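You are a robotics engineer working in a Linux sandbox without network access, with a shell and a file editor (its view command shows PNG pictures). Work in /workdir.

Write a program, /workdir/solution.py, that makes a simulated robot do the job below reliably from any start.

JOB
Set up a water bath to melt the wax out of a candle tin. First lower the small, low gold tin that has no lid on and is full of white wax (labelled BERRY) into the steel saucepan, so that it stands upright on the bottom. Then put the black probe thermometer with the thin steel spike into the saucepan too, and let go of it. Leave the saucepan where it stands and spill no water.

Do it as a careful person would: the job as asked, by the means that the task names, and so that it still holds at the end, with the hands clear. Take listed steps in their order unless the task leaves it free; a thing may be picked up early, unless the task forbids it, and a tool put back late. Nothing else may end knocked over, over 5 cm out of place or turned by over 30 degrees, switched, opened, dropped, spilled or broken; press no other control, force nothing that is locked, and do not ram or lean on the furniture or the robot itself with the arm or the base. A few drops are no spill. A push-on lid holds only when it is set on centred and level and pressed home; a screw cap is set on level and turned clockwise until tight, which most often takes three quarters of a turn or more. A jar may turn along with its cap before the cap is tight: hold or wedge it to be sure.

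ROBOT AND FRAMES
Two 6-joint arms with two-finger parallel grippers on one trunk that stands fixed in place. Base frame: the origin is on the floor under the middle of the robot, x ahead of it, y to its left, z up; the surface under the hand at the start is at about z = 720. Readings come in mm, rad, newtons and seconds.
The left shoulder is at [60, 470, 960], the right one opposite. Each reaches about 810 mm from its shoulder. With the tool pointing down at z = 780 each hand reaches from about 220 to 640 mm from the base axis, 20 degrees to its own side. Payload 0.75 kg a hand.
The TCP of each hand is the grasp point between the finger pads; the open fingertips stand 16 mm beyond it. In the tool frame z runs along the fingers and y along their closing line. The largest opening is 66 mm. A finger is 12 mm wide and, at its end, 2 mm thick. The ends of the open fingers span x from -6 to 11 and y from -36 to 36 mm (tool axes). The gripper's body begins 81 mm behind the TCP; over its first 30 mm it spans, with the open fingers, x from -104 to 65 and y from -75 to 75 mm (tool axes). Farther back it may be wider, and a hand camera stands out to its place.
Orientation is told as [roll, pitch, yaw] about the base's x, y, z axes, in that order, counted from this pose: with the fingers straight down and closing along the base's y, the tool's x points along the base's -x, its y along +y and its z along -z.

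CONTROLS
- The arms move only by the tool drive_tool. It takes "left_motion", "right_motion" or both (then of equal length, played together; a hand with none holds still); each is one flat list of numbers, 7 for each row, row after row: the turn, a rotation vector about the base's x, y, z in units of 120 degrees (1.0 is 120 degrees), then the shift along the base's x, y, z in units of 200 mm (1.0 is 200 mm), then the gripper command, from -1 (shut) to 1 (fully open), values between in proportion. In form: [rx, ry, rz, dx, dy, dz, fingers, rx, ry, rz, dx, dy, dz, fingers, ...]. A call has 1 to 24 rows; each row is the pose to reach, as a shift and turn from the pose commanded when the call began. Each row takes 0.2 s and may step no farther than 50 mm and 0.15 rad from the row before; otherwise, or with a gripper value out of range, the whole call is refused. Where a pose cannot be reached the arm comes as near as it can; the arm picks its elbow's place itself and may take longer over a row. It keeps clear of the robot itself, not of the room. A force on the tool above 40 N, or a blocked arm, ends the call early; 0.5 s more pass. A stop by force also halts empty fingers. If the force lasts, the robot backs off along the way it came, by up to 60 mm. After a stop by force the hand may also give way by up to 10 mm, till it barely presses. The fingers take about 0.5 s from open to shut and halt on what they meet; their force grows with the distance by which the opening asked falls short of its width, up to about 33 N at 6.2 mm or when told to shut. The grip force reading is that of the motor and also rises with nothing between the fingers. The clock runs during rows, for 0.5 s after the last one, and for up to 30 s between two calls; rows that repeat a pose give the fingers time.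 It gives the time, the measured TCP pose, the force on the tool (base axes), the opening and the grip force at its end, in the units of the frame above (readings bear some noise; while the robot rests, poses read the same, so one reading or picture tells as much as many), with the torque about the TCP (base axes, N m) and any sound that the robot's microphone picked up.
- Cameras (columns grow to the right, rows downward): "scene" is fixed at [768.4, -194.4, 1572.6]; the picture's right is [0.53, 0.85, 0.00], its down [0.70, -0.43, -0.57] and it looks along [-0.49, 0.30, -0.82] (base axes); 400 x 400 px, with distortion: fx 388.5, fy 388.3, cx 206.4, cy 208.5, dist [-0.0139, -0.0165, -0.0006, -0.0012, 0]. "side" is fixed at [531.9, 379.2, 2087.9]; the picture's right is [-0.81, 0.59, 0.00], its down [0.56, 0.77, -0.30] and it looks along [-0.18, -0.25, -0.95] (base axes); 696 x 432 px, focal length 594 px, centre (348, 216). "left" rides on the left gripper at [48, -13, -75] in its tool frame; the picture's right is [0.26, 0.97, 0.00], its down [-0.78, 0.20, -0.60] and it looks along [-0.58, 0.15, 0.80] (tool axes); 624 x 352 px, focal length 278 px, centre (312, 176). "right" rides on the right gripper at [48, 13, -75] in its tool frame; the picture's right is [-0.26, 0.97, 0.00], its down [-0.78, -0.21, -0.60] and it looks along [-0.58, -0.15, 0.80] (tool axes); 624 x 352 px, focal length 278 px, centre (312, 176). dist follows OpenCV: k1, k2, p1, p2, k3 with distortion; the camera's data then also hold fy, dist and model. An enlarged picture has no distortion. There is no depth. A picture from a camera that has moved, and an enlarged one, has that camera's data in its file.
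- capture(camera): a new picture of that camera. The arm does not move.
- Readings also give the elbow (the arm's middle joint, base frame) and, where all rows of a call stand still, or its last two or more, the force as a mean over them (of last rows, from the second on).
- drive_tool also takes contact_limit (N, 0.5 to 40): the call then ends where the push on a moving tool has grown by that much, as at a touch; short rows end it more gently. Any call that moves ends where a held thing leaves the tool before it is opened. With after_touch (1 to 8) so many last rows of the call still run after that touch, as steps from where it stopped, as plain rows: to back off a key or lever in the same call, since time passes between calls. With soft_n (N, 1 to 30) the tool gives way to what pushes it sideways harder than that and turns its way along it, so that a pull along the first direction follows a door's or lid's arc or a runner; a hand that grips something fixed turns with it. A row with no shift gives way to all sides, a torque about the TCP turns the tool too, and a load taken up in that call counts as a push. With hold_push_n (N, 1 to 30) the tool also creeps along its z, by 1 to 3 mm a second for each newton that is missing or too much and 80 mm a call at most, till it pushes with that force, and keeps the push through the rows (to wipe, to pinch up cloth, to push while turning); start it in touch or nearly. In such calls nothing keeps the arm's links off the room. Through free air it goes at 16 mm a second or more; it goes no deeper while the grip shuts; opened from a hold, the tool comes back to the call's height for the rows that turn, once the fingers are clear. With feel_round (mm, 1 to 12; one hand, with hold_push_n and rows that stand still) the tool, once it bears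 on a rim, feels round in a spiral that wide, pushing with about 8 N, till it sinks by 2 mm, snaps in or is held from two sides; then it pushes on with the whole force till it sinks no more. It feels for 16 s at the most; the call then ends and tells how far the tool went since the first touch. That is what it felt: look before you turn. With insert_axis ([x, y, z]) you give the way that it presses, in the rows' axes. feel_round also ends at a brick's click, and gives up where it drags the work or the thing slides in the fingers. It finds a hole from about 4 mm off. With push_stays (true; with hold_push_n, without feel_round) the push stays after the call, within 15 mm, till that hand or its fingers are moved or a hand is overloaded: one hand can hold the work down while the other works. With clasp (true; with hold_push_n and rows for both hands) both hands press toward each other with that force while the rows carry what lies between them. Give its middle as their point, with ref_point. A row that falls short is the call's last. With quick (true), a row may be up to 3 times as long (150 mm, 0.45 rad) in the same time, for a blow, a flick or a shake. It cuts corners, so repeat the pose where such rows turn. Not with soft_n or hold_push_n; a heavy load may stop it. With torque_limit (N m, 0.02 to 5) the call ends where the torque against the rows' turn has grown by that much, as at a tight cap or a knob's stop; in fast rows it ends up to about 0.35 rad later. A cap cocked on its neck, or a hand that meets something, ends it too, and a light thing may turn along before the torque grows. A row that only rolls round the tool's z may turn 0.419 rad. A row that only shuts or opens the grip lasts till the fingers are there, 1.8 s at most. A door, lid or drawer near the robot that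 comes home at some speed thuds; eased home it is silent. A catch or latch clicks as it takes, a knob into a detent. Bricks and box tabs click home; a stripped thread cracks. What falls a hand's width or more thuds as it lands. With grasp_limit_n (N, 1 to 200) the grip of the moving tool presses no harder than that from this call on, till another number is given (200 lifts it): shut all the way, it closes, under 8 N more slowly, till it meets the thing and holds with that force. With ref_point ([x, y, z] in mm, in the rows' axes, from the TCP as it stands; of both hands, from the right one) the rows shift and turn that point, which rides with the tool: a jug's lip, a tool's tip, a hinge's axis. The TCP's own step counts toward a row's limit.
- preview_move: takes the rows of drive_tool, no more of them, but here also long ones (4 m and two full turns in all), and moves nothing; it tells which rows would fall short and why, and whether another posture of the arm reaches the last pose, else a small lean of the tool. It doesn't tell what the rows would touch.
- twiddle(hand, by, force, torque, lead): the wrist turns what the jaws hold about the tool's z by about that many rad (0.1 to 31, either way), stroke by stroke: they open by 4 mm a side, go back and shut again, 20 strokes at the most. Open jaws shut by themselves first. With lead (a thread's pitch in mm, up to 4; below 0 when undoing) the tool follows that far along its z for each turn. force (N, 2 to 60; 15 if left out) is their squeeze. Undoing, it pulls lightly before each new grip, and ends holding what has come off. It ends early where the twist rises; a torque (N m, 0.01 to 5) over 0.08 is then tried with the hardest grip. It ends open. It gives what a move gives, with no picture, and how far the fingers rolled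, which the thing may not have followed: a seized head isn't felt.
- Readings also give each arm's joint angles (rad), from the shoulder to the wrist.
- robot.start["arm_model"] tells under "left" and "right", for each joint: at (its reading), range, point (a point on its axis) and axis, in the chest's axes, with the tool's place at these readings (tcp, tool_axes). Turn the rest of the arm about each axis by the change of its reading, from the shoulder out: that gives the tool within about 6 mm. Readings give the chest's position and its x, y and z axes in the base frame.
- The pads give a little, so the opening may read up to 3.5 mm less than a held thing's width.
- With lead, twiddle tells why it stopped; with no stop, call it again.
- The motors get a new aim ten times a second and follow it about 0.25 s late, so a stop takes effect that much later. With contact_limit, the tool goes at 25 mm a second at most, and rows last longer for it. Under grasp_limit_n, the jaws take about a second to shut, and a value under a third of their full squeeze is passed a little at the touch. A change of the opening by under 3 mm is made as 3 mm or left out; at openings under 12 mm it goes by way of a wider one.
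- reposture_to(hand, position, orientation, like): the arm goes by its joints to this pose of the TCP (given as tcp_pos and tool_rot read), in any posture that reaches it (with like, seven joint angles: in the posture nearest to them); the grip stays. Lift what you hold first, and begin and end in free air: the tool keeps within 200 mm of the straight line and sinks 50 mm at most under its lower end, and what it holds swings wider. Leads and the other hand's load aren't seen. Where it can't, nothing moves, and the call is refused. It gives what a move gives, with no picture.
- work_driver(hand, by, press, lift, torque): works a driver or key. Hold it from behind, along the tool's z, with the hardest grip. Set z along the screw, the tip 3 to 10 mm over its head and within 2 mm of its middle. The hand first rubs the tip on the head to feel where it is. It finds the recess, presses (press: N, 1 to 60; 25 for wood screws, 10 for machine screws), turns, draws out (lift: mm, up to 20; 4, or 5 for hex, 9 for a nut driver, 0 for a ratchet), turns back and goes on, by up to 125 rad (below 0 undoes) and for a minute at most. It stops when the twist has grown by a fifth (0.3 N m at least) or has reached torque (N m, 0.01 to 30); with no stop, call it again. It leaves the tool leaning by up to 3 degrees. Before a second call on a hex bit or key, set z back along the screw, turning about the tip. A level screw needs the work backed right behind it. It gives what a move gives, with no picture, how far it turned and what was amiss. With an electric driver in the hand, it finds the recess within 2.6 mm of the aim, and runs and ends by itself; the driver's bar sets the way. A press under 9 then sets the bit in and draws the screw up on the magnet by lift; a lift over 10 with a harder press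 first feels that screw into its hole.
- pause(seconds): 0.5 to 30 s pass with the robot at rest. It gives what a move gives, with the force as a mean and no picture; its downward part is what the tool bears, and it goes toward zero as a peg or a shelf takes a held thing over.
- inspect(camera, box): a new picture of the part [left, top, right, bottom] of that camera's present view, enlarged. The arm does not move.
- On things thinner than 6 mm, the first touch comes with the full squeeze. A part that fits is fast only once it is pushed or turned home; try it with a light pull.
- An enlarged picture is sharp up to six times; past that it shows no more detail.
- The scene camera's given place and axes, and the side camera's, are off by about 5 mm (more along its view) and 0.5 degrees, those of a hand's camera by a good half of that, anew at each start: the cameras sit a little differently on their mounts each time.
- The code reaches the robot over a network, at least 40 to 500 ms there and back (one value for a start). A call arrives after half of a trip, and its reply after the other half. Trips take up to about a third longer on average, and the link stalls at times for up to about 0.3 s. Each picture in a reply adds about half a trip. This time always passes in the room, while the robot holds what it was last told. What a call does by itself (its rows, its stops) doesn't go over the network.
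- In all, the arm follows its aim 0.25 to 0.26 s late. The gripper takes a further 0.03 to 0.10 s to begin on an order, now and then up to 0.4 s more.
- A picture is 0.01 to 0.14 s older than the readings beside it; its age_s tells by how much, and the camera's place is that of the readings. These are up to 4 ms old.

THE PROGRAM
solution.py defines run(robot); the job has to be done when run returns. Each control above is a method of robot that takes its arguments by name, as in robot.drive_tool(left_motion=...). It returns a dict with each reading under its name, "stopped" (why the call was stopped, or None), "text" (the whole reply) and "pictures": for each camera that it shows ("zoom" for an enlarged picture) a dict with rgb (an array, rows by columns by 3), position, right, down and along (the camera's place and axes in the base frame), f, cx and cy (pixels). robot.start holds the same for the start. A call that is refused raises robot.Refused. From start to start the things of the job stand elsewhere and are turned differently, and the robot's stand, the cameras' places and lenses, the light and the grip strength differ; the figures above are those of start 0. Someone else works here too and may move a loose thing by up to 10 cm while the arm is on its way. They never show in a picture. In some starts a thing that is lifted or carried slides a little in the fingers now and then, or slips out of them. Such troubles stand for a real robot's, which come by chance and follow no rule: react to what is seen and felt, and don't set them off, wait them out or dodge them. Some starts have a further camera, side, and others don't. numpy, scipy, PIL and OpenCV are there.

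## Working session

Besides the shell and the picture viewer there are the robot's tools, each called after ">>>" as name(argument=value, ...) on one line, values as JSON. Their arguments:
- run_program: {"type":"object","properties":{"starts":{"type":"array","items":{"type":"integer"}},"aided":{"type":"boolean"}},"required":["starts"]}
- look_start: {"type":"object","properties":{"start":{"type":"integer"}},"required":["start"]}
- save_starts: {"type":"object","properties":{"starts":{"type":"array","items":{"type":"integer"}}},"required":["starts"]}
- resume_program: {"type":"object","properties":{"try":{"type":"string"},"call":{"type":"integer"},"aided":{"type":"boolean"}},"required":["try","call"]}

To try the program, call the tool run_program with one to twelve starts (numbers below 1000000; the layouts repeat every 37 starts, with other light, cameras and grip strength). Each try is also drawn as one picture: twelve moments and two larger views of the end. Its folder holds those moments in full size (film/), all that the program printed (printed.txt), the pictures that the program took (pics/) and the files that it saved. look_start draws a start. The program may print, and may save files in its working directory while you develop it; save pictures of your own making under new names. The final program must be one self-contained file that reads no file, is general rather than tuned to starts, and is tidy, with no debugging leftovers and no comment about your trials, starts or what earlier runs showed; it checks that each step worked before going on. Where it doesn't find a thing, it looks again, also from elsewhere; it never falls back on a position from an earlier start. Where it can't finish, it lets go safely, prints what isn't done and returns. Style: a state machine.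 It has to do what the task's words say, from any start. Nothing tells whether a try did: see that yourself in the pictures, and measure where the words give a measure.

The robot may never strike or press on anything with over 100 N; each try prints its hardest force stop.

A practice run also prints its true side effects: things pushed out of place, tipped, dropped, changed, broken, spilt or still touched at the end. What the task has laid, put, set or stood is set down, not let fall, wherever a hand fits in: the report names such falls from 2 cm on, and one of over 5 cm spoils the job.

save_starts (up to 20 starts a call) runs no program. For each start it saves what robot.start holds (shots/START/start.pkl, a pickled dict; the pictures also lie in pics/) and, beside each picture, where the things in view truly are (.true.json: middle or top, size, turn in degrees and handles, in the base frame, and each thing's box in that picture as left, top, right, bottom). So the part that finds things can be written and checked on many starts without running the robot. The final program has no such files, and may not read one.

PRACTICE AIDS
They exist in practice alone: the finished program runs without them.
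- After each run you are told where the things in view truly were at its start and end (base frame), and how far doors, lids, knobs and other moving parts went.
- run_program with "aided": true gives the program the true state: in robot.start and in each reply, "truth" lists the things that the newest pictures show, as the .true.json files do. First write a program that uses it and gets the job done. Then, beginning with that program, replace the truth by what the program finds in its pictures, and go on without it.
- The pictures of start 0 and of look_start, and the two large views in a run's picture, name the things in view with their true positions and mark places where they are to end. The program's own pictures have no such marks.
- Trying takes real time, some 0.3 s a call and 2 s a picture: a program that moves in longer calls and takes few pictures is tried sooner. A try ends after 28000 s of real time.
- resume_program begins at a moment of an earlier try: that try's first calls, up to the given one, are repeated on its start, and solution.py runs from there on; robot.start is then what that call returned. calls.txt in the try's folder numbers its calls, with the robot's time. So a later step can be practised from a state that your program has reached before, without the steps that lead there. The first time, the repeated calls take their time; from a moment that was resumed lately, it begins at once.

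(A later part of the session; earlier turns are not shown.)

```bash
cd /workdir && cat src/a_base.py src/c_arm.py
```

```text
"""Water bath: stand the open candle tin in the saucepan, then lay the thermometer in beside it.

The fixed cameras find the things roughly; each hand then steers by its own camera.
A thing that no single arm can take to the pan is passed on by way of a free place on the table.
Lengths are in mm, angles in rad.
"""
from dataclasses import dataclass
from functools import partial
from itertools import product

import cv2
import numpy as np
from scipy.spatial.transform import Rotation

TABLE = 720.0
AHEAD, ACROSS, UP = np.eye(3)
TOOL_DOWN = np.diag([-1.0, 1.0, -1.0])
DEG = np.pi / 180

FULL_OPENING = 66.0
FINGERTIP = 16.8                 # beyond the TCP
PAD = 3.0                        # the pads' middle, along the tool's x

PAN_OUTER, PAN_LIP, PAN_INNER = 96.3, 87.0, 83.0         # radii
PAN_RIM, PAN_FLOOR = 87.0, 6.0                           # heights
HANDLE_END = 241.0
TIN_RADIUS, TIN_HEIGHT = 29.0, 35.0
PROBE_LENGTH, PROBE_BODY, PROBE_AXIS = 193.0, 84.0, 8.5
PROBE_GRIP = 56.0                # from its rear end


def unit(v):
    return v / np.linalg.norm(v, axis=-1, keepdims=True)


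def turn(vector):
    return Rotation.from_rotvec(vector).as_matrix()


def turn_of(axes):
    return Rotation.from_matrix(axes).as_rotvec()


def yawed(angle):
    return turn(np.multiply.outer(np.ravel(angle), UP)).reshape(np.shape(angle) + (3, 3))


def bearing(v):
    return np.arctan2(v[..., 1], v[..., 0])


def wrap(angle):
    return (angle + np.pi) % (2 * np.pi) - np.pi


def combinations(*choices):
    return [grid.ravel().astype(float) for grid in np.meshgrid(*choices, indexing="ij")]


def circle(radius, height, count):
    a = np.arange(count) * 2 * np.pi / count
    return np.stack([radius * np.cos(a), radius * np.sin(a), np.full(count, float(height))], -1)


def drum(radius, height):
    return np.vstack([circle(radius, 0, 24), circle(radius, height, 24)])


def segment_distance(points, a, b):
    t = np.clip((points - a) @ (b - a) / ((b - a) @ (b - a)), 0, 1)
    return np.linalg.norm(points - a - t[..., None] * (b - a), axis=-1)


@dataclass
class Pose:
    """A frame. A thing's frame lies in the middle of its underside (the thermometer's under its
    grip), with x along the spike or the pan's handle. Arrays of frames can be chained and indexed."""
    at: np.ndarray
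    axes: np.ndarray

    def __matmul__(self, other):
        return Pose(self.at + (self.axes @ other.at[..., None])[..., 0], self.axes @ other.axes)

    def __getitem__(self, index):
        return Pose(self.at[index], self.axes[index])

    @staticmethod
    def stack(poses):
        return Pose(np.array([p.at for p in poses]), np.array([p.axes for p in poses]))

    def inverse(self):
        return Pose(-self.at @ self.axes, self.axes.T)

    def points(self, local):
        local = np.asarray(local, float)
        if self.at.ndim > 1:
            return self.at[..., None, :] + local @ np.swapaxes(self.axes, -1, -2)
        return self.at + local @ self.axes.T

    def local(self, points):
        return (points - self.at) @ self.axes

    def shifted(self, by):
        return Pose(self.at + by, self.axes)

    def raised_to(self, height):
        return self.shifted(max(height - self.at[2], 0) * UP)

    @property
    def yaw(self):
        return float(bearing(self.axes[:, 0]))


# ---------------------------------------------------------------- arms

UPPER_ARM, FOREARM, WRIST_TO_TCP = 305.9, 300.0, 200.0
CROSSING_HEIGHT = TABLE + 165    # of the TCP, clear of the pan and the stand
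HEADINGS = np.arange(24) * 15 * DEG
MOST_FRICTION = 7.0              # N, of the upward force that is read without any touch
NEVER = 1e6                      # the cost of what cannot be done


def beyond(value, easy, limit):
    """A cost that is 0 up to easy, grows to 1 at limit, and forbids what lies past it."""
    share = np.maximum((value - easy) / (limit - easy), 0)
    return np.where(share > 1, NEVER, share ** 2)


def lean_and_yaw(axes):
    """Split a tool's orientation into a turn about the vertical and then a lean (rotation vector)."""
    across = np.cross(-UP, axes[:, 2])
    lean = across / np.sinc(np.arccos(np.clip(-axes[2, 2], -1, 1)) / np.pi)
    return lean, bearing((turn(-lean) @ axes @ TOOL_DOWN)[:, 0])


class Arm:
    """One arm. Its readings are corrected by skew, the tilt between the hand as read and as it truly
    is, which is learnt from upright things in its camera and turns with the arm's first joint."""

    def __init__(self, robot, name, readings):
        self.robot, self.name, self.readings = robot, name, readings
        self.shoulder = np.add(readings["chest position"], readings["arm_model"][name]["point"][1])
        self.skew, self.skew_doubt = np.zeros(3), 3.5 * DEG
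        self.asked_opening = FULL_OPENING
        self.sinking_force = 0.0         # what the joints' friction reads as while the hand comes down freely
        self.stops = 0
        self.rest = Pose(self.shoulder + [240, 0, 70], TOOL_DOWN)
        self.mount, self.calibrated = None, False
        self.calibrate(readings["pictures"][name])

    @property
    def opening(self):
        return self.readings[self.name + "_opening"]

    @property
    def upward_force(self):
        return self.readings[self.name + "_force"][2]

    @property
    def tool(self):
        at = np.array(self.readings[self.name + "_tcp_pos"], float)
        axes = Rotation.from_euler("xyz", self.readings[self.name + "_tool_rot"]).as_matrix() @ TOOL_DOWN
        return Pose(at, self.correction(at) @ axes)

    def correction(self, at):
        return yawed(bearing(at - self.shoulder)) @ turn(self.skew) @ yawed(-bearing(at - self.shoulder))

    def as_read(self, tool):
        return Pose(tool.at, np.swapaxes(self.correction(tool.at), -1, -2) @ tool.axes)

    def calibrate(self, picture):
        nominal = self.as_read(self.tool).inverse() @ camera_of(picture)
        mount = true_mount(picture, nominal, self.opening)
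        self.mount, self.calibrated = mount or nominal, mount is not None

    def look(self, hidden=()):
        reply = self.robot.capture(camera=self.name)
        self.readings.update(reply)
        picture, tool = reply["pictures"][self.name], self.tool
        if not self.calibrated and self.opening > FULL_OPENING - 2:
            self.calibrate(picture)
        fingers = [tool.points(solid) for solid in finger_solids(self.opening)]
        return View(picture, tool @ self.mount, fingers + list(hidden))

    def learn_tilt(self, seen, error):
        """Put the tilt error (a rotation vector) of a thing that stands level down to the hand."""
        at = self.tool.at
        self.skew = self.skew - yawed(-bearing(at - self.shoulder)) @ error
        self.skew_doubt = max(0.7 * self.skew_doubt, 1.5 * DEG)
        return Pose(at + turn(-error) @ (seen.at - at), turn(-error) @ seen.axes)

    def solids(self):
        """Rough outlines of the links and the hand, to blank them out of the fixed cameras' pictures."""
        tool, elbow = self.tool, np.array(self.readings[self.name + "_elbow"], float)
        wrist, ball = tool.points([0, 0, -WRIST_TO_TCP]), 55 * np.vstack([np.eye(3), -np.eye(3)])
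        body = list(product((-104, 65), (-75, 75), (-81, -130))) + [(0, 0, -WRIST_TO_TCP)]
        return [np.vstack([self.shoulder + ball, elbow + ball]), np.vstack([elbow + ball, wrist + ball]),
                tool.points(body)] + [tool.points(solid) for solid in finger_solids(self.opening)]

    def strain(self, tools):
        """The cost of the arm's posture for each of these tool poses, by how near its limits it comes."""
        axes = self.as_read(tools).axes
        along = axes[..., 2]
        wrist = tools.at - WRIST_TO_TCP * along - self.shoulder
        span = np.linalg.norm(wrist, axis=-1)
        hinge = unit(np.cross(UP, wrist))
        bend = np.arccos(np.clip((UPPER_ARM ** 2 + span ** 2 - FOREARM ** 2) / (2 * UPPER_ARM * span), -1, 1))
        rise = np.arcsin(wrist[..., 2] / span) + bend
        elbow = UPPER_ARM * (np.cos(rise)[..., None] * np.cross(hinge, UP) + np.sin(rise)[..., None] * UP)
        forearm = unit(wrist - elbow)
        wrist_hinge = unit(np.cross(forearm, along))
        pitch, roll, spin = (np.arccos(np.clip(np.sum(a * b, -1), -1, 1)) for a, b in
                             ((forearm, along), (hinge, wrist_hinge), (wrist_hinge, axes[..., 1])))
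        return (6 * beyond(span, 535, 598) + beyond(-rise, -16 * DEG, -9.2 * DEG) + beyond(-pitch, -0.7, -0.3)
                + beyond(roll, 0.4, 1.2) + beyond(spin, 1.2, 2.8))

    def vantage(self, target, distance, yaw):
        """An easy pose, with about this yaw, that has target in the clear between the fingers, or None."""
        outward = unit(np.cross(target - self.shoulder, UP))
        ways = list(product((0, 10, 20, 30), HEADINGS))
        axes = np.array([turn(lean * DEG * outward) @ yawed(yaw + away) @ TOOL_DOWN for lean, away in ways])
        tools = Pose(target - axes @ [-0.3 * distance - 30, 0, distance], axes)
        costs = self.strain(tools) + [(lean / 15) ** 2 + 2 * wrap(away) ** 2 for lean, away in ways]
        return tools[costs.argmin()] if costs.min() < NEVER / 10 else None

    def drive(self, shifts, turns):
        grip, height = 2 * self.asked_opening / FULL_OPENING - 1, self.tool.at[2]
        rows = np.hstack([np.divide(turns, 120 * DEG), np.divide(shifts, 200), np.full((len(shifts), 1), grip)])
        reply = self.robot.drive_tool(**{self.name + "_motion": rows.ravel().tolist()})
        self.readings.update(reply)
        if self.tool.at[2] < height - 12:
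            self.sinking_force = min(self.upward_force, MOST_FRICTION)
        self.stops += reply["stopped"] is not None
        return reply["stopped"] is None

    def fingers(self, opening):
        self.asked_opening = opening
        return self.drive(np.zeros((3, 3)), np.zeros((3, 3)))

    def nudge(self, shift):
        return self.drive([shift], [np.zeros(3)])

    def path(self, start, goal, step):
        """Poses from start to goal, at most step apart, turning the way that the wrist allows."""
        ends = []
        for pose in (start, goal):
            lean, yaw = lean_and_yaw(pose.axes)
            azimuth = bearing(pose.at - self.shoulder)
            ends.append(np.concatenate([pose.at, lean, [azimuth + wrap(yaw - azimuth)]]))
        way = ends[1] - ends[0]
        count = int(max(np.linalg.norm(way[:3]) / step, (np.linalg.norm(way[3:6]) + abs(way[6])) / 0.12)) + 1
        rows = np.linspace(ends[0], ends[1], count + 1)
        return Pose(rows[:, :3], turn(rows[:, 3:6]) @ yawed(rows[:, 6]) @ TOOL_DOWN)

    def glide(self, goal, step):
        """Ask for the move from the present pose to goal."""
        path = self.path(self.as_read(self.tool), self.as_read(goal), step)
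        for first in range(0, len(path.at) - 1, 22):
            rows = path[first + 1:first + 23]
            if not self.drive(rows.at - path.at[first], turn_of(rows.axes @ path.axes[first].T)):
                return False
        return True

    def miss(self, goal):
        """How far the tool is from goal, in place and in angle."""
        tool = self.tool
        return np.linalg.norm(goal.at - tool.at), np.linalg.norm(turn_of(goal.axes @ tool.axes.T))

    def move(self, goal, within=10.0, step=35.0):
        """Go to goal; the soft joints fall short, so ask again for what is left. False if it was stopped."""
        for _ in range(3 if within > 5 else 7):
            shift, angle = self.miss(goal)
            if shift < within and angle < (1.2 + 0.4 * within) * DEG:
                break
            if not self.glide(goal, step):
                return False
        return True

    def descend(self, goal, within):
        """Come down to goal; False if the hand meets something on the way.
        Its height matters little, so the joints are spared from turning back for it."""
        for _ in range(6):
            if not self.glide(goal, 12) or self.upward_force > MOST_FRICTION + 4:
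                return False
            along = goal.axes[:, 2]
            short = (goal.at - self.tool.at) @ along
            if -8 < short < 3:
                goal = goal.shifted(-short * along)
            shift, angle = self.miss(goal)
            if shift < within and angle < 2 * DEG:
                break
        return True

    def sink(self, depth):
        """Go down in short steps, by depth at most. If the hand meets something, ease off it and say so."""
        floor = self.tool.at[2] - depth
        for _ in range(int(depth / 3) + 8):
            height = self.tool.at[2]
            if height < floor + 0.8:
                break
            self.nudge(-np.clip(height - floor, 1.5, 3) * UP)
            push = self.upward_force - self.sinking_force
            if push > 4 and height - self.tool.at[2] < 1.2:
                self.nudge(min(push / 2, 6) * UP)
                return True
        return False

    def travel(self, goal, height, within=10.0):
        """Rise to height, cross over to goal and come down on it. False if it was stopped."""
        return (self.move(self.tool.raised_to(height)) and self.move(goal.raised_to(height), max(within, 15))
                and self.move(goal, within))

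    def back_off(self, distance):
        tool = self.tool
        self.move(tool.shifted(-distance * tool.axes[:, 2]), step=15)

    def park(self):
        """Go to the side, out of the way of the other arm and of the cameras. False if already there."""
        if self.miss(self.rest)[0] < 40:
            return False
        self.travel(self.rest, CROSSING_HEIGHT, 30)
        return True
```

```bash
cd /workdir && cat src/d_plan.py
```

```text
# ---------------------------------------------------------------- planning

STAND_FRONT, STAND_TOP = 178.0, 835.0
MAP_MIDDLE, MAP_HALF, MAP_STEP = np.array([420.0, 0.0, TABLE]), 420.0, 4.0
RELAY_COST = 3.0
WIDE_OPENING = {Tin: FULL_OPENING, Probe: 50.0}
NARROW_OPENING = {Tin: FULL_OPENING, Probe: 36.0}


def approach_opening(thing, pose):
    return (NARROW_OPENING if thing.is_aloft(pose) else WIDE_OPENING)[thing]


def hand_points(opening):
    """Points on the outside of the fingers, the camera and the gripper's body, in the tool frame."""
    points = [(x, sign * (opening / 2 + y), z) for sign in (1, -1) for z, xs, y in (
        (FINGERTIP, (-2, 10), 4.5), (-12, (-12, 14), 16), (-35, (-21, 17), 22), (-58, (-29, 20), 27)) for x in xs]
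    points += [(x, y, -66) for x in (45, 65) for y in (-25, 25)]
    points += [(x, y, -81) for x in (-104, -70, -35, 0, 35, 65) for y in (-75, 75)]
    return np.array(points + [(x, y, -81) for x in (-104, 65) for y in (-37, 0, 37)], float)


def body_points(thing):
    if thing is Tin:
        return circle(TIN_RADIUS, 0, 12)
    return np.array([(s - PROBE_GRIP, y, 0) for s in (0, 40, 80) for y in (-10, 10)]
                    + [(s - PROBE_GRIP, 0, 0) for s in (110, 140, 170, PROBE_LENGTH)], float)


def half_chord(radius, offset):
    return np.sqrt(radius ** 2 - offset ** 2)


def leaning_poses(pan, offset, heading, run, inside=True, tip_down=True):
    """Poses of the thermometer leaning on the rim, along a line that passes the pan's axis by offset.
    Its low end lies run beyond the rim, on the pan's bottom or else on the table."""
    rim = -half_chord(PAN_LIP, offset) if inside else half_chord(PAN_OUTER, offset)
    end, under_end, under_rim = (Probe.TIP, 2.0, PROBE_AXIS) if tip_down else (Probe.REAR, 6.0, 2.0)
    height = PAN_FLOOR * inside + under_end
    slope = np.arctan2(PAN_RIM - height, run) + np.arcsin(under_rim / np.hypot(PAN_RIM - height, run))
    axes = turn(slope[:, None] * ACROSS) @ yawed(0.0 if tip_down else np.pi)
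    foot = np.stack([rim + run, offset, np.full_like(run, height)], -1)
    return Pose(pan.at, yawed(heading)) @ Pose(foot - axes @ end, axes)


def leaning_families(pan):
    """All the ways in which the thermometer may come to lean on the pan, one array of poses for each kind."""
    for inside, tip_down in product((True, False), repeat=2):
        offset, heading, run = combinations(np.arange(-63, 64, 3.5), np.arange(144) * 2.5 * DEG,
                                            np.arange(115 if tip_down else 55, 172, 4))
        fit = run < half_chord(PAN_LIP, offset) + half_chord(PAN_INNER, offset) if inside else run > 0
        yield leaning_poses(pan, offset[fit], heading[fit], run[fit], inside, tip_down)


def holds(thing):
    """Ways to hold a thing, as tool poses in its frame, with their costs."""
    if thing is Tin:
        ways = product((0,), (0, -5, 5, -10, 10, -15, 15), (0, -4, 4))
        grip, depth = np.array([0, 0, 14.0]), 5.0
    else:
        ways = product((0, 180), (-35, -25, -14, -7, 0, 7, 14, 21), (0, -5, 5, -10, 10, -15, 15))
        grip, depth = np.array([0, 0, PROBE_AXIS]), 6.5
    tips, poses, costs = hand_points(WIDE_OPENING[thing]), [], []
    for yaw, pitch, roll in ways:
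        axes = Rotation.from_euler("zxy", [yaw, roll, -pitch], degrees=True).as_matrix() @ TOOL_DOWN
        pose = Pose(grip - axes @ [PAD, 0, FINGERTIP - depth], axes)
        poses.append(pose.shifted(max(0.0, -pose.points(tips)[:, 2].min()) * UP))
        costs.append((pitch / 10) ** 2 + (roll / 5) ** 2 if thing is Tin
                     else ((pitch - 9) / 14) ** 2 + (roll / 7) ** 2 + 2 * (yaw != 0))
    return Pose.stack(poses), np.array(costs)


class World:
    """Where the things were last seen, and which parts of the table are bare."""

    def __init__(self):
        self.where = {}
        self.room = None

    def map_table(self, views):
        """How far each place is from the table's edge and from clutter; the job's things are kept apart."""
        bare = cluttered = False
        for view in views:
            for thing, pose in self.where.items():
                for solid in thing.solids(12.0):
                    view.hide(pose.points(solid))
            _, channels = view.from_above(MAP_MIDDLE, MAP_HALF, MAP_STEP)
            roughness = cv2.morphologyEx(np.nan_to_num(channels), cv2.MORPH_GRADIENT, np.ones((5, 5))).max(-1)
            glare = (channels @ LIGHT > 0) & (roughness < 0.16)
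            wood = glare | ((foreign(channels) < 0) & (np.abs(channels @ GOLD) < 0.1))
            bare, cluttered = bare | wood, cluttered | (np.isfinite(channels).all(-1) & ~wood)
        _, parts, sizes, _ = cv2.connectedComponentsWithStats(cv2.erode(bare.astype(np.uint8), None))
        top = (parts > 0) & (sizes[parts, cv2.CC_STAT_AREA] > 0.3 * sizes[1:, cv2.CC_STAT_AREA].max(initial=0))
        table = np.zeros(bare.shape, np.uint8)
        if top.any():
            cv2.fillConvexPoly(table, cv2.convexHull(cv2.findNonZero(top.astype(np.uint8))), 1)
        self.room = MAP_STEP * cv2.distanceTransform(table & (bare | ~cluttered), cv2.DIST_L2, 5)

    def room_at(self, points):
        cells = np.clip((points[..., :2] - MAP_MIDDLE[:2] + MAP_HALF) / MAP_STEP, 0, len(self.room) - 1)
        cells = np.round(cells).astype(int)
        return self.room[cells[..., 0], cells[..., 1]]

    def from_pan(self, point):
        return np.linalg.norm((point - self.where[Pan].at)[:2])

    def in_pan(self, thing, pose):
        foot = min(pose.points([Probe.REAR, Probe.TIP]), key=lambda end: end[2]) if thing is Probe else pose.at
        return self.from_pan(foot) < PAN_OUTER

    def shift_pan(self, pose):
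        """Note the pan's new place; what stands in it goes along. Gives the shift."""
        shift = pose.at - self.where[Pan].at
        for thing in [thing for thing, known in self.where.items() if self.in_pan(thing, known)]:
            self.where[thing] = self.where[thing].shifted(shift)
        return shift

    def from_overhangs(self, points):
        """How far points are from the stand and the pan's handle, both taken down to the table."""
        pan = self.where[Pan]
        handle = pan.points([[PAN_OUTER + 15, 0, 0], [HANDLE_END - 15, 0, 0]])[:, :2]
        return np.minimum(np.maximum(points[..., 0] - STAND_FRONT, points[..., 2] - STAND_TOP),
                          np.maximum(segment_distance(points[..., :2], *handle) - 18,
                                     points[..., 2] - pan.at[2] - PAN_RIM))

    def clearance(self, points, carried):
        """How far points are from the stand, the pan and the other thing, all taken down to the table."""
        pan = self.where[Pan]
        flat, height = points[..., :2], points[..., 2] - pan.at[2]
        wall = np.abs(np.linalg.norm(flat - pan.at[:2], axis=-1) - (PAN_OUTER + PAN_INNER) / 2)
        gaps = [self.from_overhangs(points), np.maximum(wall - (PAN_OUTER - PAN_INNER) / 2, height - PAN_RIM)]
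        if carried is not Tin and Tin in self.where:
            tin = self.where[Tin].at
            gaps.append(np.maximum(np.linalg.norm(flat - tin[:2], axis=-1) - TIN_RADIUS,
                                   points[..., 2] - tin[2] - TIN_HEIGHT))
        if carried is not Probe and Probe in self.where:
            ends = self.where[Probe].points([Probe.REAR, Probe.TIP])[:, :2]
            gaps.append(np.maximum(segment_distance(flat, *ends) - 8, height - 2 * PROBE_AXIS))
        return np.min(gaps, 0)

    def hand_cost(self, arm, tools, thing, opening):
        """The cost of each tool pose for the arm's posture, there and above, and for its clearance."""
        cost = arm.strain(tools) + 0.3 * arm.strain(tools.shifted(70 * UP))
        open_ = cost < NEVER / 10
        gap = self.clearance(tools[open_].points(hand_points(opening)), thing).min(-1)
        cost[open_] += 4 * beyond(-gap, -20, -3)
        return cost

    def way_out(self, arm, thing, hold):
        """The least level shift after which nothing overhangs the hand's load."""
        load = arm.tool.points(hold.local(body_points(thing)))
        if self.from_overhangs(load).min() > 12:
            return np.zeros(3)
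        shifts = np.pad(square_grid(90, 10).reshape(-1, 2), ((0, 0), (0, 1)))
        tools, loads = Pose(arm.tool.at + shifts, np.tile(arm.tool.axes, (len(shifts), 1, 1))), load + shifts[:, None]
        gap = np.minimum(self.clearance(loads, thing), self.room_at(loads) + 10).min(-1)
        costs = np.linalg.norm(shifts, axis=1) + 8 * np.maximum(20 - gap, 0) + 5 * arm.strain(tools)
        return shifts[costs.argmin()]

    def crossing_height(self, arm, goal, thing, hold):
        """The lowest height at which the hand and its load get to goal well clear of everything."""
        load = hold.local(body_points(thing))
        for height in np.arange(TABLE + 60, CROSSING_HEIGHT, 15):
            path = arm.path(arm.tool.raised_to(height), goal.raised_to(height), 12)
            points = path.points(np.vstack([load, hand_points(arm.opening)]))
            gap = min(self.clearance(points, thing).min(), points[..., 2].min() - TABLE - 10)
            if gap > 18 and self.room_at(path.points(load)).min() > 10:
                return height
        return CROSSING_HEIGHT

    def places_in_pan(self, thing):
        """Poses in which the thing may rest in the pan, with their costs."""
        pan = self.where[Pan]
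        if thing is Tin:
            off, side, yaw = combinations((12, 18, 24), HEADINGS[::2], HEADINGS)
            spots = pan.at + off[:, None] * (yawed(side) @ AHEAD) + PAN_FLOOR * UP
            return Pose(spots, yawed(yaw)), (24 - off) / 8
        offset, heading = combinations(np.arange(-40, 41, 8), HEADINGS)
        poses = leaning_poses(pan, offset, heading, half_chord(PAN_LIP, offset) + half_chord(PAN_INNER - 9, offset))
        line = poses.points(np.linspace(Probe.REAR, Probe.TIP, 40))[..., :2]
        off, to_tin = (np.linalg.norm(line - other.at[:2], axis=-1).min(-1) for other in (pan, self.where[Tin]))
        to_handle = np.linalg.norm(line[:, 0] - pan.points(PAN_OUTER * AHEAD)[:2], axis=-1)
        return poses, (off / 32) ** 2 + 2 * beyond(TIN_RADIUS - to_tin, -18, -5) + beyond(-to_handle, -60, -30)

    def places_on_table(self, thing, arms):
        """Free places that all these arms come near: poses by place and heading, with their costs."""
        spots = np.pad(square_grid(260, 20).reshape(-1, 2), ((0, 0), (0, 1))) + MAP_MIDDLE
        near = np.max([np.linalg.norm((spots - arm.shoulder)[:, :2], axis=1) for arm in arms], 0) < 645
        spots = spots[near & (self.room_at(spots) > 20)]
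        shape = (len(spots), len(HEADINGS))
        poses = Pose(np.broadcast_to(spots[:, None], shape + (3,)), np.broadcast_to(yawed(HEADINGS), shape + (3, 3)))
        points = poses.points(body_points(thing))
        gap = np.minimum(self.room_at(points), self.clearance(points, thing)).min(-1)
        return poses, 3 * beyond(-gap, -55, -12)

    def pick_costs(self, arm, thing, ways):
        """For each hold, the cheapest frame of the thing (the round tin has many) to take it by, and its cost.
        The arm errs most along its reach, so the fingers, which barely span the tin, had better close across it."""
        seen = self.where[thing]
        poses = Pose.stack([Pose(seen.at, yawed(yaw)) for yaw in HEADINGS] if thing is Tin else [seen])
        tools, opening = poses[:, None] @ ways, approach_opening(thing, seen)
        beside = np.array([[PAD, sign * (opening / 2 + 14), FINGERTIP] for sign in (1, -1)])
        crowding = np.clip(1 - self.room_at(tools.points(beside)) / 12, 0, 1).sum(-1)
        costs = self.hand_cost(arm, tools, thing, opening) + 0.7 * crowding
        if thing is Tin:
            costs += np.cos(bearing(tools.axes[..., 1]) - bearing(seen.at - arm.shoulder)) ** 2
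        return poses[costs.argmin(0)], costs.min(0)

    def place_costs(self, arm, thing, places, costs, ways):
        """The cost of setting the thing down, for each place and each hold."""
        total = np.full(costs.shape + (len(ways.at),), NEVER)
        fit = costs < NEVER / 10
        total[fit] = costs[fit][:, None] + self.hand_cost(arm, places[fit][:, None] @ ways, thing,
                                                          NARROW_OPENING[thing])
        return total

    def best_place_in_pan(self, arm, thing, hold):
        """The best place for a thing that is in the hand, sparing needless turns; None if there is none."""
        places, costs = self.places_in_pan(thing)
        turning = np.linalg.norm(turn_of(places.axes @ hold.axes @ arm.tool.axes.T), axis=-1)
        total = self.place_costs(arm, thing, places, costs + 0.2 * turning, Pose.stack([hold]))[:, 0]
        return places[total.argmin()] if total.min() < NEVER / 10 else None

    def plan(self, thing, arms):
        """The next carry: into the pan, or to a place on the table from which it can be taken there.
        What has fallen into the pan is taken out to the table, to do the step afresh."""
        ways, way_costs = holds(thing)
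        in_pan, in_pan_costs = self.places_in_pan(thing)
        picks = {arm: self.pick_costs(arm, thing, ways) for arm in arms}
        finish = {arm: self.place_costs(arm, thing, in_pan, in_pan_costs, ways) + way_costs for arm in arms}
        options = []
        for arm in () if self.in_pan(thing, self.where[thing]) else arms:
            total = finish[arm] + picks[arm][1]
            place, way = np.unravel_index(total.argmin(), total.shape)
            options.append(Carry(total.min(), arm, picks[arm][0][way], ways[way], in_pan[place], True))
        if all(option.cost > RELAY_COST for option in options):
            spots, spot_costs = self.places_on_table(thing, arms)
            if spot_costs.size:
                there = {arm: self.place_costs(arm, thing, spots, spot_costs / 2, ways) for arm in arms}
                onward = np.min([(there[arm] + finish[arm].min(0)).min(-1) for arm in arms], 0)
                if thing is Tin:
                    onward = onward.min(1, keepdims=True)
                for arm in arms:
                    total = there[arm] + onward[..., None] + picks[arm][1] + way_costs + RELAY_COST
                    spot, heading, way = np.unravel_index(total.argmin(), total.shape)
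                    options.append(Carry(total.min(), arm, picks[arm][0][way], ways[way], spots[spot, heading], False))
        return min((option for option in options if option.cost < NEVER / 10), key=lambda o: o.cost, default=None)


@dataclass
class Carry:
    cost: float
    arm: Arm
    source: Pose                 # the thing where it is taken
    hold: Pose                   # the tool in the thing's frame
    place: Pose                  # the thing where it is set down
    into_pan: bool
    tries: int = 0
    may_press: bool = False      # it is seen to have no buttons underneath
```

```bash
cd /workdir && cat src/e_job.py; cat src/z_dev.py
```

```text
# ---------------------------------------------------------------- the job

GRIPPED_OPENING = {Tin: (48.0, 62.0), Probe: (12.0, 26.0)}
MOST_SLIDE = {Tin: 10.0, Probe: 4.0}
# The stages of an approach: the hand's height over its grip, how exactly it goes there,
# and how far from where it was expected the thing may then be seen.
STAGES = {Tin: ((110, 8, 35), (72, 5, 20), (40, 2.5, 20), (21, 2.5, 8), (3, 2.5, 8)),
          Probe: ((110, 8, 35), (65, 5, 20), (32, 2.5, 20), (8, 2.5, 8))}
LOOKOUTS = [np.array([x, side * y, TABLE]) for side in (-1, 1)
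            for x, y in ((330, 330), (510, 330), (510, 110), (330, 110))]
MOST_STEPS, MOST_STOPS, MOST_SWEEPS, MOST_DOUBTS = 150, 9, 2, 4


class Job:
    """The state machine. Each state is a method that returns the next one, or None at the end."""

    def __init__(self, robot):
        self.robot, self.readings = robot, dict(robot.start)
        self.arms = [Arm(robot, name, self.readings) for name in ("left", "right")]
        self.fixed_cameras = [name for name in ("scene", "side") if name in robot.start["pictures"]]
        self.world = World()
        self.where = self.world.where
        self.to_do = [Tin, Probe]
        self.carry = None
        self.pan_seen_by = None
        self.sweeps = 0
        self.doubts = 0                  # how often a thing was put back as a precaution

    @property
    def thing(self):
        return self.to_do[0]

    @property
    def arm(self):
        return self.carry.arm

    @property
    def missing(self):
        return [thing for thing in [Pan] + self.to_do if thing not in self.where]

    def run(self):
        state, steps = self.survey, 0
        try:
            while state and steps < MOST_STEPS and sum(arm.stops for arm in self.arms) < MOST_STOPS:
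                state, steps = state(), steps + 1
        except self.robot.Refused as refusal:
            print("A call was refused:", refusal)
        self.finish()

    def finish(self):
        """Set down whatever is held, clear the hands and tell how things stand."""
        if self.to_do and self.carry and self.holding():
            self.put_back()
            self.let_go()
        for arm in self.arms:
            arm.park()
        if self.to_do:
            print("Not done: not seen to be in the saucepan:", ", ".join(thing.name for thing in self.to_do))
        else:
            print("Done: the tin stands in the saucepan and the thermometer leans in it.")

    # ---- seeing

    def fixed_view(self, camera):
        reply = self.robot.capture(camera=camera)
        self.readings.update(reply)
        return View(reply["pictures"][camera], hidden=[solid for arm in self.arms for solid in arm.solids()])

    def find_with_fixed(self, camera, view, thing):
        """Rough places in the whole view, each tested in an enlarged picture."""
        height, width = view.channels.shape[:2]
        for rough in thing.candidates(view, MAP_MIDDLE, 330, 4):
            outline = view.project(rough.points(drum(thing.size, 2 * thing.middle)))
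            box = np.clip([outline.min(0), outline.max(0)], 0, [width, height]).astype(int)
            if np.min(box[1] - box[0]) < 16:
                continue
            zoom = View(self.robot.inspect(camera=camera, box=box.ravel().tolist())["pictures"]["zoom"])
            fit = locate(zoom, thing, rough.at, 20, thing.spread(0, 0), 1)
            if fit:
                return Pan.with_handle(view, fit.pose) if thing is Pan else fit.pose
        return None

    def find_with_hand(self, arm, view, thing, near, learn=True):
        """The thing as this hand's camera sees it near the given pose, or None."""
        if thing.is_aloft(near):
            return self.find_leaning(view, near)
        spread = thing.spread(10, arm.skew_doubt if learn else 0)
        fit = best_fit(view, thing, [near], spread, least_seen=0.12 if thing is Pan else 0.25)
        if fit is None or fit.support < 0.8:
            fit = better(fit, locate(view, thing, near.at, 110, spread))
        if fit is None:
            return None
        if fit.seen < 0.25:              # enough to tell that it has not been moved, but no more
            return near
        pose = fit.pose
        if learn and fit.seen > 0.5:
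            error = np.cross(UP, pose.axes[:, 2])
            if thing is Probe:
                error = pose.axes[:, 1] * (error @ pose.axes[:, 1])
            pose = arm.learn_tilt(pose, error)
            view.camera = arm.tool @ arm.mount
        pose = thing.levelled(pose)
        return pose if thing is Probe else Pose(pose.at, near.axes)

    def look_down(self, arm, target, distance, away=0.0):
        """Bring this hand's camera over target, turned by about away; its view, or None."""
        goal = arm.vantage(target, distance, lean_and_yaw(arm.tool.axes)[1] + away)
        if goal is None:
            return None
        self.make_way(arm)
        arm.asked_opening = FULL_OPENING
        return arm.look() if arm.travel(goal, CROSSING_HEIGHT, 6) else None

    def find_leaning(self, view, guess):
        """The thermometer where it leans on the pan's rim (or only seems to, and lies beside it), or None."""
        pan, spread = self.where[Pan], [6, 6, 5, 0, 0.05, 0.08]
        fit = guess and best_fit(view, ProbeAloft, ProbeAloft.variants(guess), spread)
        if not fit or fit.support < 0.7:
            starts = [pose for poses in leaning_families(pan) for pose in ProbeAloft.likeliest(view, poses, 3)]
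            fit = better(fit, best_fit(view, ProbeAloft, starts, spread, least_seen=0.8))
        if fit is None or self.world.in_pan(Probe, fit.pose):
            return fit and fit.pose
        flat = locate(view, Probe, np.append(fit.pose.at[:2], pan.at[2]), 90, Probe.spread(10, 0.03))
        if flat and flat.support > fit.support:
            return Probe.levelled(flat.pose)
        return fit.pose if fit.support > Probe.least_support else None

    def find_tin_in_pan(self, view):
        """The tin if it stands upright on the pan's bottom, or None."""
        bottom = self.where[Pan].at + PAN_FLOOR * UP
        fit = locate(view, Tin, bottom, 60, Tin.spread(5, 0.03), 3)
        if fit is None or abs(fit.pose.at[2] - bottom[2]) > 10 or fit.pose.axes[2, 2] < np.cos(8 * DEG):
            return None
        return Tin.levelled(fit.pose) if self.world.in_pan(Tin, fit.pose) else None

    def look_into_pan(self, arm, things):
        """Note the places of the pan and of these things in it, looking from other sides too if need be.
        Gives what was not seen."""
        unseen = [Pan] + things
        for away in (0.0, 1.0, -2.0):
            view = self.look_down(arm, self.where[Pan].at + PAN_RIM * UP, 120, away)
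            pan = view and self.find_with_hand(arm, view, Pan, self.where[Pan])
            if pan:
                self.world.shift_pan(pan)
                self.pan_seen_by = arm
                poses = {thing: self.find_tin_in_pan(view) if thing is Tin
                         else self.find_leaning(view, self.where.get(Probe)) for thing in unseen if thing is not Pan}
                self.where.update({thing: pose for thing, pose in poses.items() if pose})
                unseen = [thing for thing, pose in poses.items() if not pose]
            if not unseen:
                break
        return unseen

    def forget(self, things):
        for thing in things:
            self.where.pop(thing, None)
            if thing is Pan:
                self.pan_seen_by = None

    def look_again(self):
        """The state in which to look for a thing that is no longer under the hand."""
        near_pan = self.world.from_pan(self.arm.tool.at) < PAN_OUTER + (25 if self.thing is Tin else 150)
        return self.recover if near_pan else self.search

    def holding(self):
        low, high = GRIPPED_OPENING[self.thing]
        return self.arm.asked_opening == 0 and low < self.arm.opening < high

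    def check_hold(self, view):
        """Note how the thing now sits in the fingers and blank it out of the view. False if it was not seen."""
        held = self.arm.tool @ self.carry.hold.inverse()
        look, spread = (Tin, [4, 4, 4, 0.06, 0.06, 0]) if self.thing is Tin else (ProbeAloft, [4, 1.5, 3, 0, 0.08, 0.02])
        slid = [held.shifted(-share * MOST_SLIDE[self.thing] * UP) for share in (0.7, 1.5)]
        fit = better(best_fit(view, look, [held], spread), best_fit(view, look, slid, spread))
        if fit:
            held = fit.pose
            self.carry.hold = held.inverse() @ self.arm.tool
        for solid in self.thing.solids(3.0):
            view.hide(held.points(solid))
        return fit is not None

    # ---- moving

    def nearest_arm(self, point):
        return min(self.arms, key=lambda arm: np.linalg.norm(point - arm.shoulder))

    def make_way(self, arm):
        for other in self.arms:
            if other is not arm:
                other.park()

    def touch_down(self):
        """Sink till the thing is felt to rest or, if it may not be pressed, to just short of its place."""
        arm, carry = self.arm, self.carry
        above = arm.tool.at[2] - (carry.place @ carry.hold).at[2]
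        return arm.sink(above + 18 if carry.may_press else above - 5) or not carry.may_press

    def let_go(self):
        self.where[self.thing] = self.arm.tool @ self.carry.hold.inverse()
        self.arm.fingers(NARROW_OPENING[self.thing])
        self.arm.back_off(70)

    # ---- states

    def survey(self):
        """Find whatever is not known, with the fixed cameras."""
        views = []
        for camera in self.fixed_cameras:
            views.append(self.fixed_view(camera))
            for thing in self.missing:
                pose = self.find_with_fixed(camera, views[-1], thing)
                if pose:
                    self.where[thing] = pose
        if self.missing:
            return self.search
        if self.world.room is None:
            self.world.map_table(views)
        return self.plan

    def search(self):
        """Clear the fixed cameras' view; if that was done, go over the table with the hands' cameras."""
        if any([arm.park() for arm in self.arms]):
            return self.survey
        self.sweeps += 1
        if self.sweeps > MOST_SWEEPS:
            return None
        for target in LOOKOUTS:
            arm = self.nearest_arm(target)
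            view = self.look_down(arm, target, 165)
            for thing in self.missing if view else ():
                fit = locate(view, thing, target, 170, thing.spread(10, arm.skew_doubt), 3)
                if fit:
                    pose = thing.levelled(fit.pose)
                    self.where[thing] = Pan.with_handle(view, pose) if thing is Pan else pose
            if not self.missing:
                return self.survey
        return self.recover if self.missing == [self.thing] else self.search

    def plan(self):
        """Choose the next carry: which arm, which hold and which place."""
        if self.missing:
            return self.survey
        carry = self.world.plan(self.thing, self.arms)
        if carry is None:
            if self.world.in_pan(self.thing, self.where[self.thing]):
                return self.check_pan
            self.forget([self.thing])
            return self.search
        self.carry, self.sweeps = carry, 0
        self.make_way(carry.arm)
        return self.view_pan if carry.into_pan and self.pan_seen_by is not carry.arm else self.approach

    def view_pan(self):
        """The hand that is to fill the pan sees it first, while nothing in the fingers hides it."""
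        if Pan in self.look_into_pan(self.arm, [] if self.thing is Tin else [Tin]):
            self.forget([Pan])
        return self.plan

    def approach(self):
        """Come down on the thing in stages, looking at each, till the open fingers stand around it."""
        arm, carry, thing = self.arm, self.carry, self.thing
        arm.asked_opening = approach_opening(thing, carry.source)
        for stage, (height, within, leeway) in enumerate(STAGES[thing]):
            grip = carry.source @ carry.hold
            goal = grip.shifted(-height * grip.axes[:, 2])
            if stage == 0:
                arrived = arm.travel(goal.shifted(25 * goal.axes[:, 0]), CROSSING_HEIGHT, within)
            else:
                arrived = arm.descend(goal, within)
            if arrived and height < 10:
                arm.sink(arm.tool.at[2] - grip.at[2] + 3 * thing.is_aloft(carry.source))
            view = arm.look()
            seen = self.find_with_hand(arm, view, thing, carry.source, learn=stage in (1, 2))
            if seen is None:
                self.forget([thing])
                break
            moved = np.linalg.norm((seen.at - carry.source.at)[:2]) + 40 * abs(wrap(seen.yaw - carry.source.yaw))
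            self.where[thing] = carry.source = seen
            carry.may_press = carry.may_press or thing is Tin or Probe.shows_buttons(view, seen)
            if moved > leeway or not arrived:
                break
        else:
            return self.grasp
        arm.back_off(max(100 - height, 0))
        return self.plan if seen else self.look_again()

    def grasp(self):
        """Shut the fingers, which centres the thing between them, lift it a little and see that it sits deep."""
        arm, carry, planned = self.arm, self.carry, self.carry.hold
        arm.fingers(0.0)
        if not self.holding():
            return self.lost
        hold = carry.source.inverse() @ arm.tool
        carry.hold = hold.shifted(-hold.axes[:, 1] * ((hold.at - planned.at) @ hold.axes[:, 1]))
        arm.move(arm.tool.shifted(35 * UP), step=15)
        seen = self.check_hold(arm.look())
        if not self.holding():
            return self.lost
        firm = seen and (planned.at - carry.hold.at) @ planned.axes[:, 2] < MOST_SLIDE[self.thing]
        if not firm and self.doubts < MOST_DOUBTS:
            self.doubts += 1
            return self.put_back
        shift = self.world.way_out(arm, self.thing, carry.hold)
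        carry.source = carry.source.shifted(shift)
        arm.move(arm.tool.shifted(shift), 6, step=20)
        return self.bring

    def bring(self):
        """Carry the thing to just above its place, as low as is safe, and check hold and pan from there."""
        arm, carry, thing = self.arm, self.carry, self.thing
        carry.tries += 1
        if carry.into_pan:
            carry.place = self.world.best_place_in_pan(arm, thing, carry.hold)
        elif abs(carry.source.at[2] - TABLE) < 15:
            carry.place = Pose(np.append(carry.place.at[:2], carry.source.at[2]), carry.place.axes)
        if carry.place is None or carry.tries > 3:
            return self.put_back
        goal = (carry.place @ carry.hold).shifted((PAN_RIM + 15 if carry.into_pan else 35) * UP)
        arrived = arm.travel(goal, self.world.crossing_height(arm, goal, thing, carry.hold), 30)
        view = arm.look()
        if not self.holding():
            return self.lost
        self.check_hold(view)
        if not arrived:
            return self.bring
        pan = self.find_with_hand(arm, view, Pan, self.where[Pan]) if carry.into_pan else None
        if pan:
            shift = self.world.shift_pan(pan)
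            carry.place = carry.place.shifted(shift)
            return self.set_down if np.linalg.norm(shift) < 25 else self.bring
        if carry.into_pan and self.doubts < MOST_DOUBTS:
            self.doubts, self.pan_seen_by = self.doubts + 2, None
            return self.put_back
        return self.set_down

    def set_down(self):
        """Lower the thing, making up for any slide in the fingers, till it rests."""
        arm, carry, outline = self.arm, self.carry, body_points(self.thing)
        for _ in range(3):
            goal = carry.place @ carry.hold
            arrived = arm.descend(goal.shifted(10 * UP), 2.5)
            view = arm.look()
            if not self.holding():
                return self.release if arm.miss(goal)[0] < 15 else self.lost
            self.check_hold(view)
            astray = (arm.tool @ carry.hold.inverse()).points(outline) - carry.place.points(outline)
            in_line = np.abs(astray - astray[:, 2].mean() * UP).max() < 7
            if in_line or not arrived:
                break
        resting = not arrived and in_line and astray[:, 2].mean() < 5
        if resting or (arrived and self.touch_down()) or not self.holding():
            return self.release
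        arm.move(arm.tool.raised_to(CROSSING_HEIGHT + 20))
        return self.bring

    def put_back(self):
        """Set the thing down where it was taken, to begin afresh."""
        arm, carry = self.arm, self.carry
        carry.place, carry.into_pan = carry.source, self.world.in_pan(self.thing, carry.source)
        goal = (carry.place @ carry.hold).shifted(12 * UP)
        if arm.miss(goal)[0] > 45:
            arm.travel(goal.shifted(25 * UP), CROSSING_HEIGHT + 20)
        if not self.holding():
            return self.lost
        if arm.descend(goal, 3):
            self.touch_down()
        return self.release

    def release(self):
        self.let_go()
        if self.carry.into_pan:
            return self.check_pan
        arm, thing = self.arm, self.thing
        seen = self.find_with_hand(arm, arm.look(), thing, thing.levelled(self.where.pop(thing)), learn=False)
        if seen:
            self.where[thing] = seen
        return self.plan

    def lost(self):
        """The fingers are empty: the thing has slipped out, or was missed."""
        arm = self.arm
        arm.fingers(NARROW_OPENING[self.thing])
        arm.move(arm.tool.raised_to(CROSSING_HEIGHT))
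        self.forget([self.thing])
        return self.look_again()

    def recover(self):
        """See whether the thing has fallen into or against the pan, to take it up and set it down properly."""
        unseen = self.look_into_pan(self.pan_seen_by or self.nearest_arm(self.where[Pan].at), [self.thing])
        self.forget(unseen)
        return self.search if unseen else self.plan

    def check_pan(self):
        """A step counts as done only when the pan is seen to hold all that it should by now."""
        expected = [Tin] if self.thing is Tin else [Tin, Probe]
        unseen = self.look_into_pan(self.pan_seen_by or self.nearest_arm(self.where[Pan].at), expected)
        if self.thing in unseen:
            self.forget({Pan, self.thing} & set(unseen))
            return self.search
        if not self.world.in_pan(self.thing, self.where[self.thing]):
            return self.plan
        if self.thing is Probe:
            self.to_do = unseen
            return None
        self.to_do.remove(Tin)
        return self.plan


def run(robot):
    Job(robot).run()




# ---- dev hook
import pickle, time, traceback
np.set_printoptions(precision=1, suppress=True, linewidth=170)
_log = open("log.txt", "w"); _n = [0]; _job = [None]; _views = []; _moves = []
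def L(*a): print(*a, file=_log, flush=True)
_init = View.__init__
def _vi(self, picture, camera=None, hidden=()):
    _init(self, picture, camera, hidden); self.rgb = picture["rgb"]; _n[0] += 1; self.n = _n[0]
    _views.append(({k: v for k, v in picture.items()}, self.camera.at, self.camera.axes, [np.array(h) for h in hidden]))
    self.im = np.ascontiguousarray(np.asarray(self.rgb)[:, :, ::-1]).copy(); cv2.imwrite("o%03d.jpg" % self.n, self.im)
View.__init__ = _vi
_bf = best_fit; _fe = fit_edges; _all = []; _calls = []
def fit_edges(*a):
    f = _fe(*a); _all.append(f); return f
def best_fit(view, thing, starts, spread, *a, **k):
    _all.clear(); starts = list(starts); f = _bf(view, thing, starts, spread, *a, **k)
    if not starts: L('  no starts'); return f
    g = f or max(_all, key=lambda x: x.support)
    _calls.append((view.n, thing.__name__, [(s.at, s.axes) for s in starts], list(spread), (g.pose.at, g.pose.axes), bool(f)))
    m = thing.edges(g.pose.local(view.camera.at))
    for u in view.project(g.pose.points(m[:, :3])):
        if np.all(np.abs(u) < 5000): cv2.circle(view.im, tuple(np.round(u * 16).astype(int)), 14, (0, 255, 0) if f else (0, 0, 255), -1, cv2.LINE_AA, 4)
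    cv2.imwrite("o%03d.jpg" % view.n, view.im)
    L("  fit o%03d %s %s sup %.2f seen %.2f" % (view.n, thing.name[:5], "ok" if f else "NO", g.support, g.seen), g.pose.at, "d", g.pose.at - starts[0].at, "n", g.pose.axes[:2, 2] / DEG, "yaw %.0f" % (g.pose.yaw / DEG))
    return f
_dr = Arm.drive; DROP = None; _left = [0]
def _drive(self, shifts, turns, *a, **k):
    if DROP and _seq[-1] in ("bring", "set_down") and _job[0].thing.__name__ == DROP and _job[0].carry.into_pan and _left[0] >= 0:
        _left[0] -= len(shifts)
        if _left[0] < 0:
            m = len(shifts) + _left[0] + 1; _dr(self, shifts[:m], turns[:m]); L("    TEST OPENING at", self.tool.at); print("test opening at", self.tool.at, "from pan %.0f" % _job[0].world.from_pan(self.tool.at))
            self.asked_opening = self.opening + 9; _dr(self, np.zeros((1, 3)), np.zeros((1, 3))); self.asked_opening = 0.0; _dr(self, np.zeros((3, 3)), np.zeros((3, 3)))
            return False
    r0 = {k: v for k, v in self.readings.items() if k.startswith(self.name)}; t0 = self.tool; ok = _dr(self, shifts, turns, *a, **k); t1 = self.tool; r = self.readings
    L("    %s t%.0f cmd" % (self.name[0], r["t"]), np.array(shifts[-1]), np.array(turns[-1]) / DEG, "got", t1.at - t0.at, turn_of(t1.axes @ t0.axes.T) / DEG, "at", t1.at, "F", np.round(r[self.name + "_force"]).astype(int), "op %.1f" % self.opening, r["stopped"] or "")
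    _moves.append((self.name, np.array(shifts), np.array(turns), r0, {k: v for k, v in r.items() if k.startswith(self.name)}, r['stopped']))
    return ok
Arm.drive = _drive
_seq = []
def _wrap(name):
    f = getattr(Job, name)
    def g(self):
        c = self.carry; _seq.append(name); _job[0] = self
        L("== %s t%.0f" % (name, self.readings["t"]), *([c.arm.name, self.to_do and self.thing.name, "cost %.1f" % c.cost, "src", c.source.at, "hold", c.hold.at, turn_of(c.hold.axes @ TOOL_DOWN) / DEG] + (["place", c.place.at, "%.0f" % (c.place.yaw / DEG)] if c.place else []) + ["skew", c.arm.skew / DEG] if c else []))
        r = f(self)
        if name == "finish":
            odd = [s for s in _seq if s not in ("survey", "plan", "view_pan", "approach", "grasp", "bring", "set_down", "release", "check_pan", "finish")]
            print("t%.0f" % self.readings["t"], "surveys", _seq.count("survey"), "approaches", _seq.count("approach"), "grasps", _seq.count("grasp"), *odd)
        return r
    setattr(Job, name, g)
for _name in "survey search plan view_pan approach grasp bring set_down release put_back lost recover check_pan finish".split(): _wrap(_name)
_main = run
def run(robot):
    _left[0] = int(np.random.default_rng(int(robot.start['pictures']['scene']['rgb'].sum())).integers(9, 27))
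    try: _main(robot)
    except Exception: L(traceback.format_exc()); raise
    finally: pickle.dump({"views": _views, "calls": _calls, "moves": _moves, "model": robot.start["arm_model"]}, open("views.pkl", "wb"))
```

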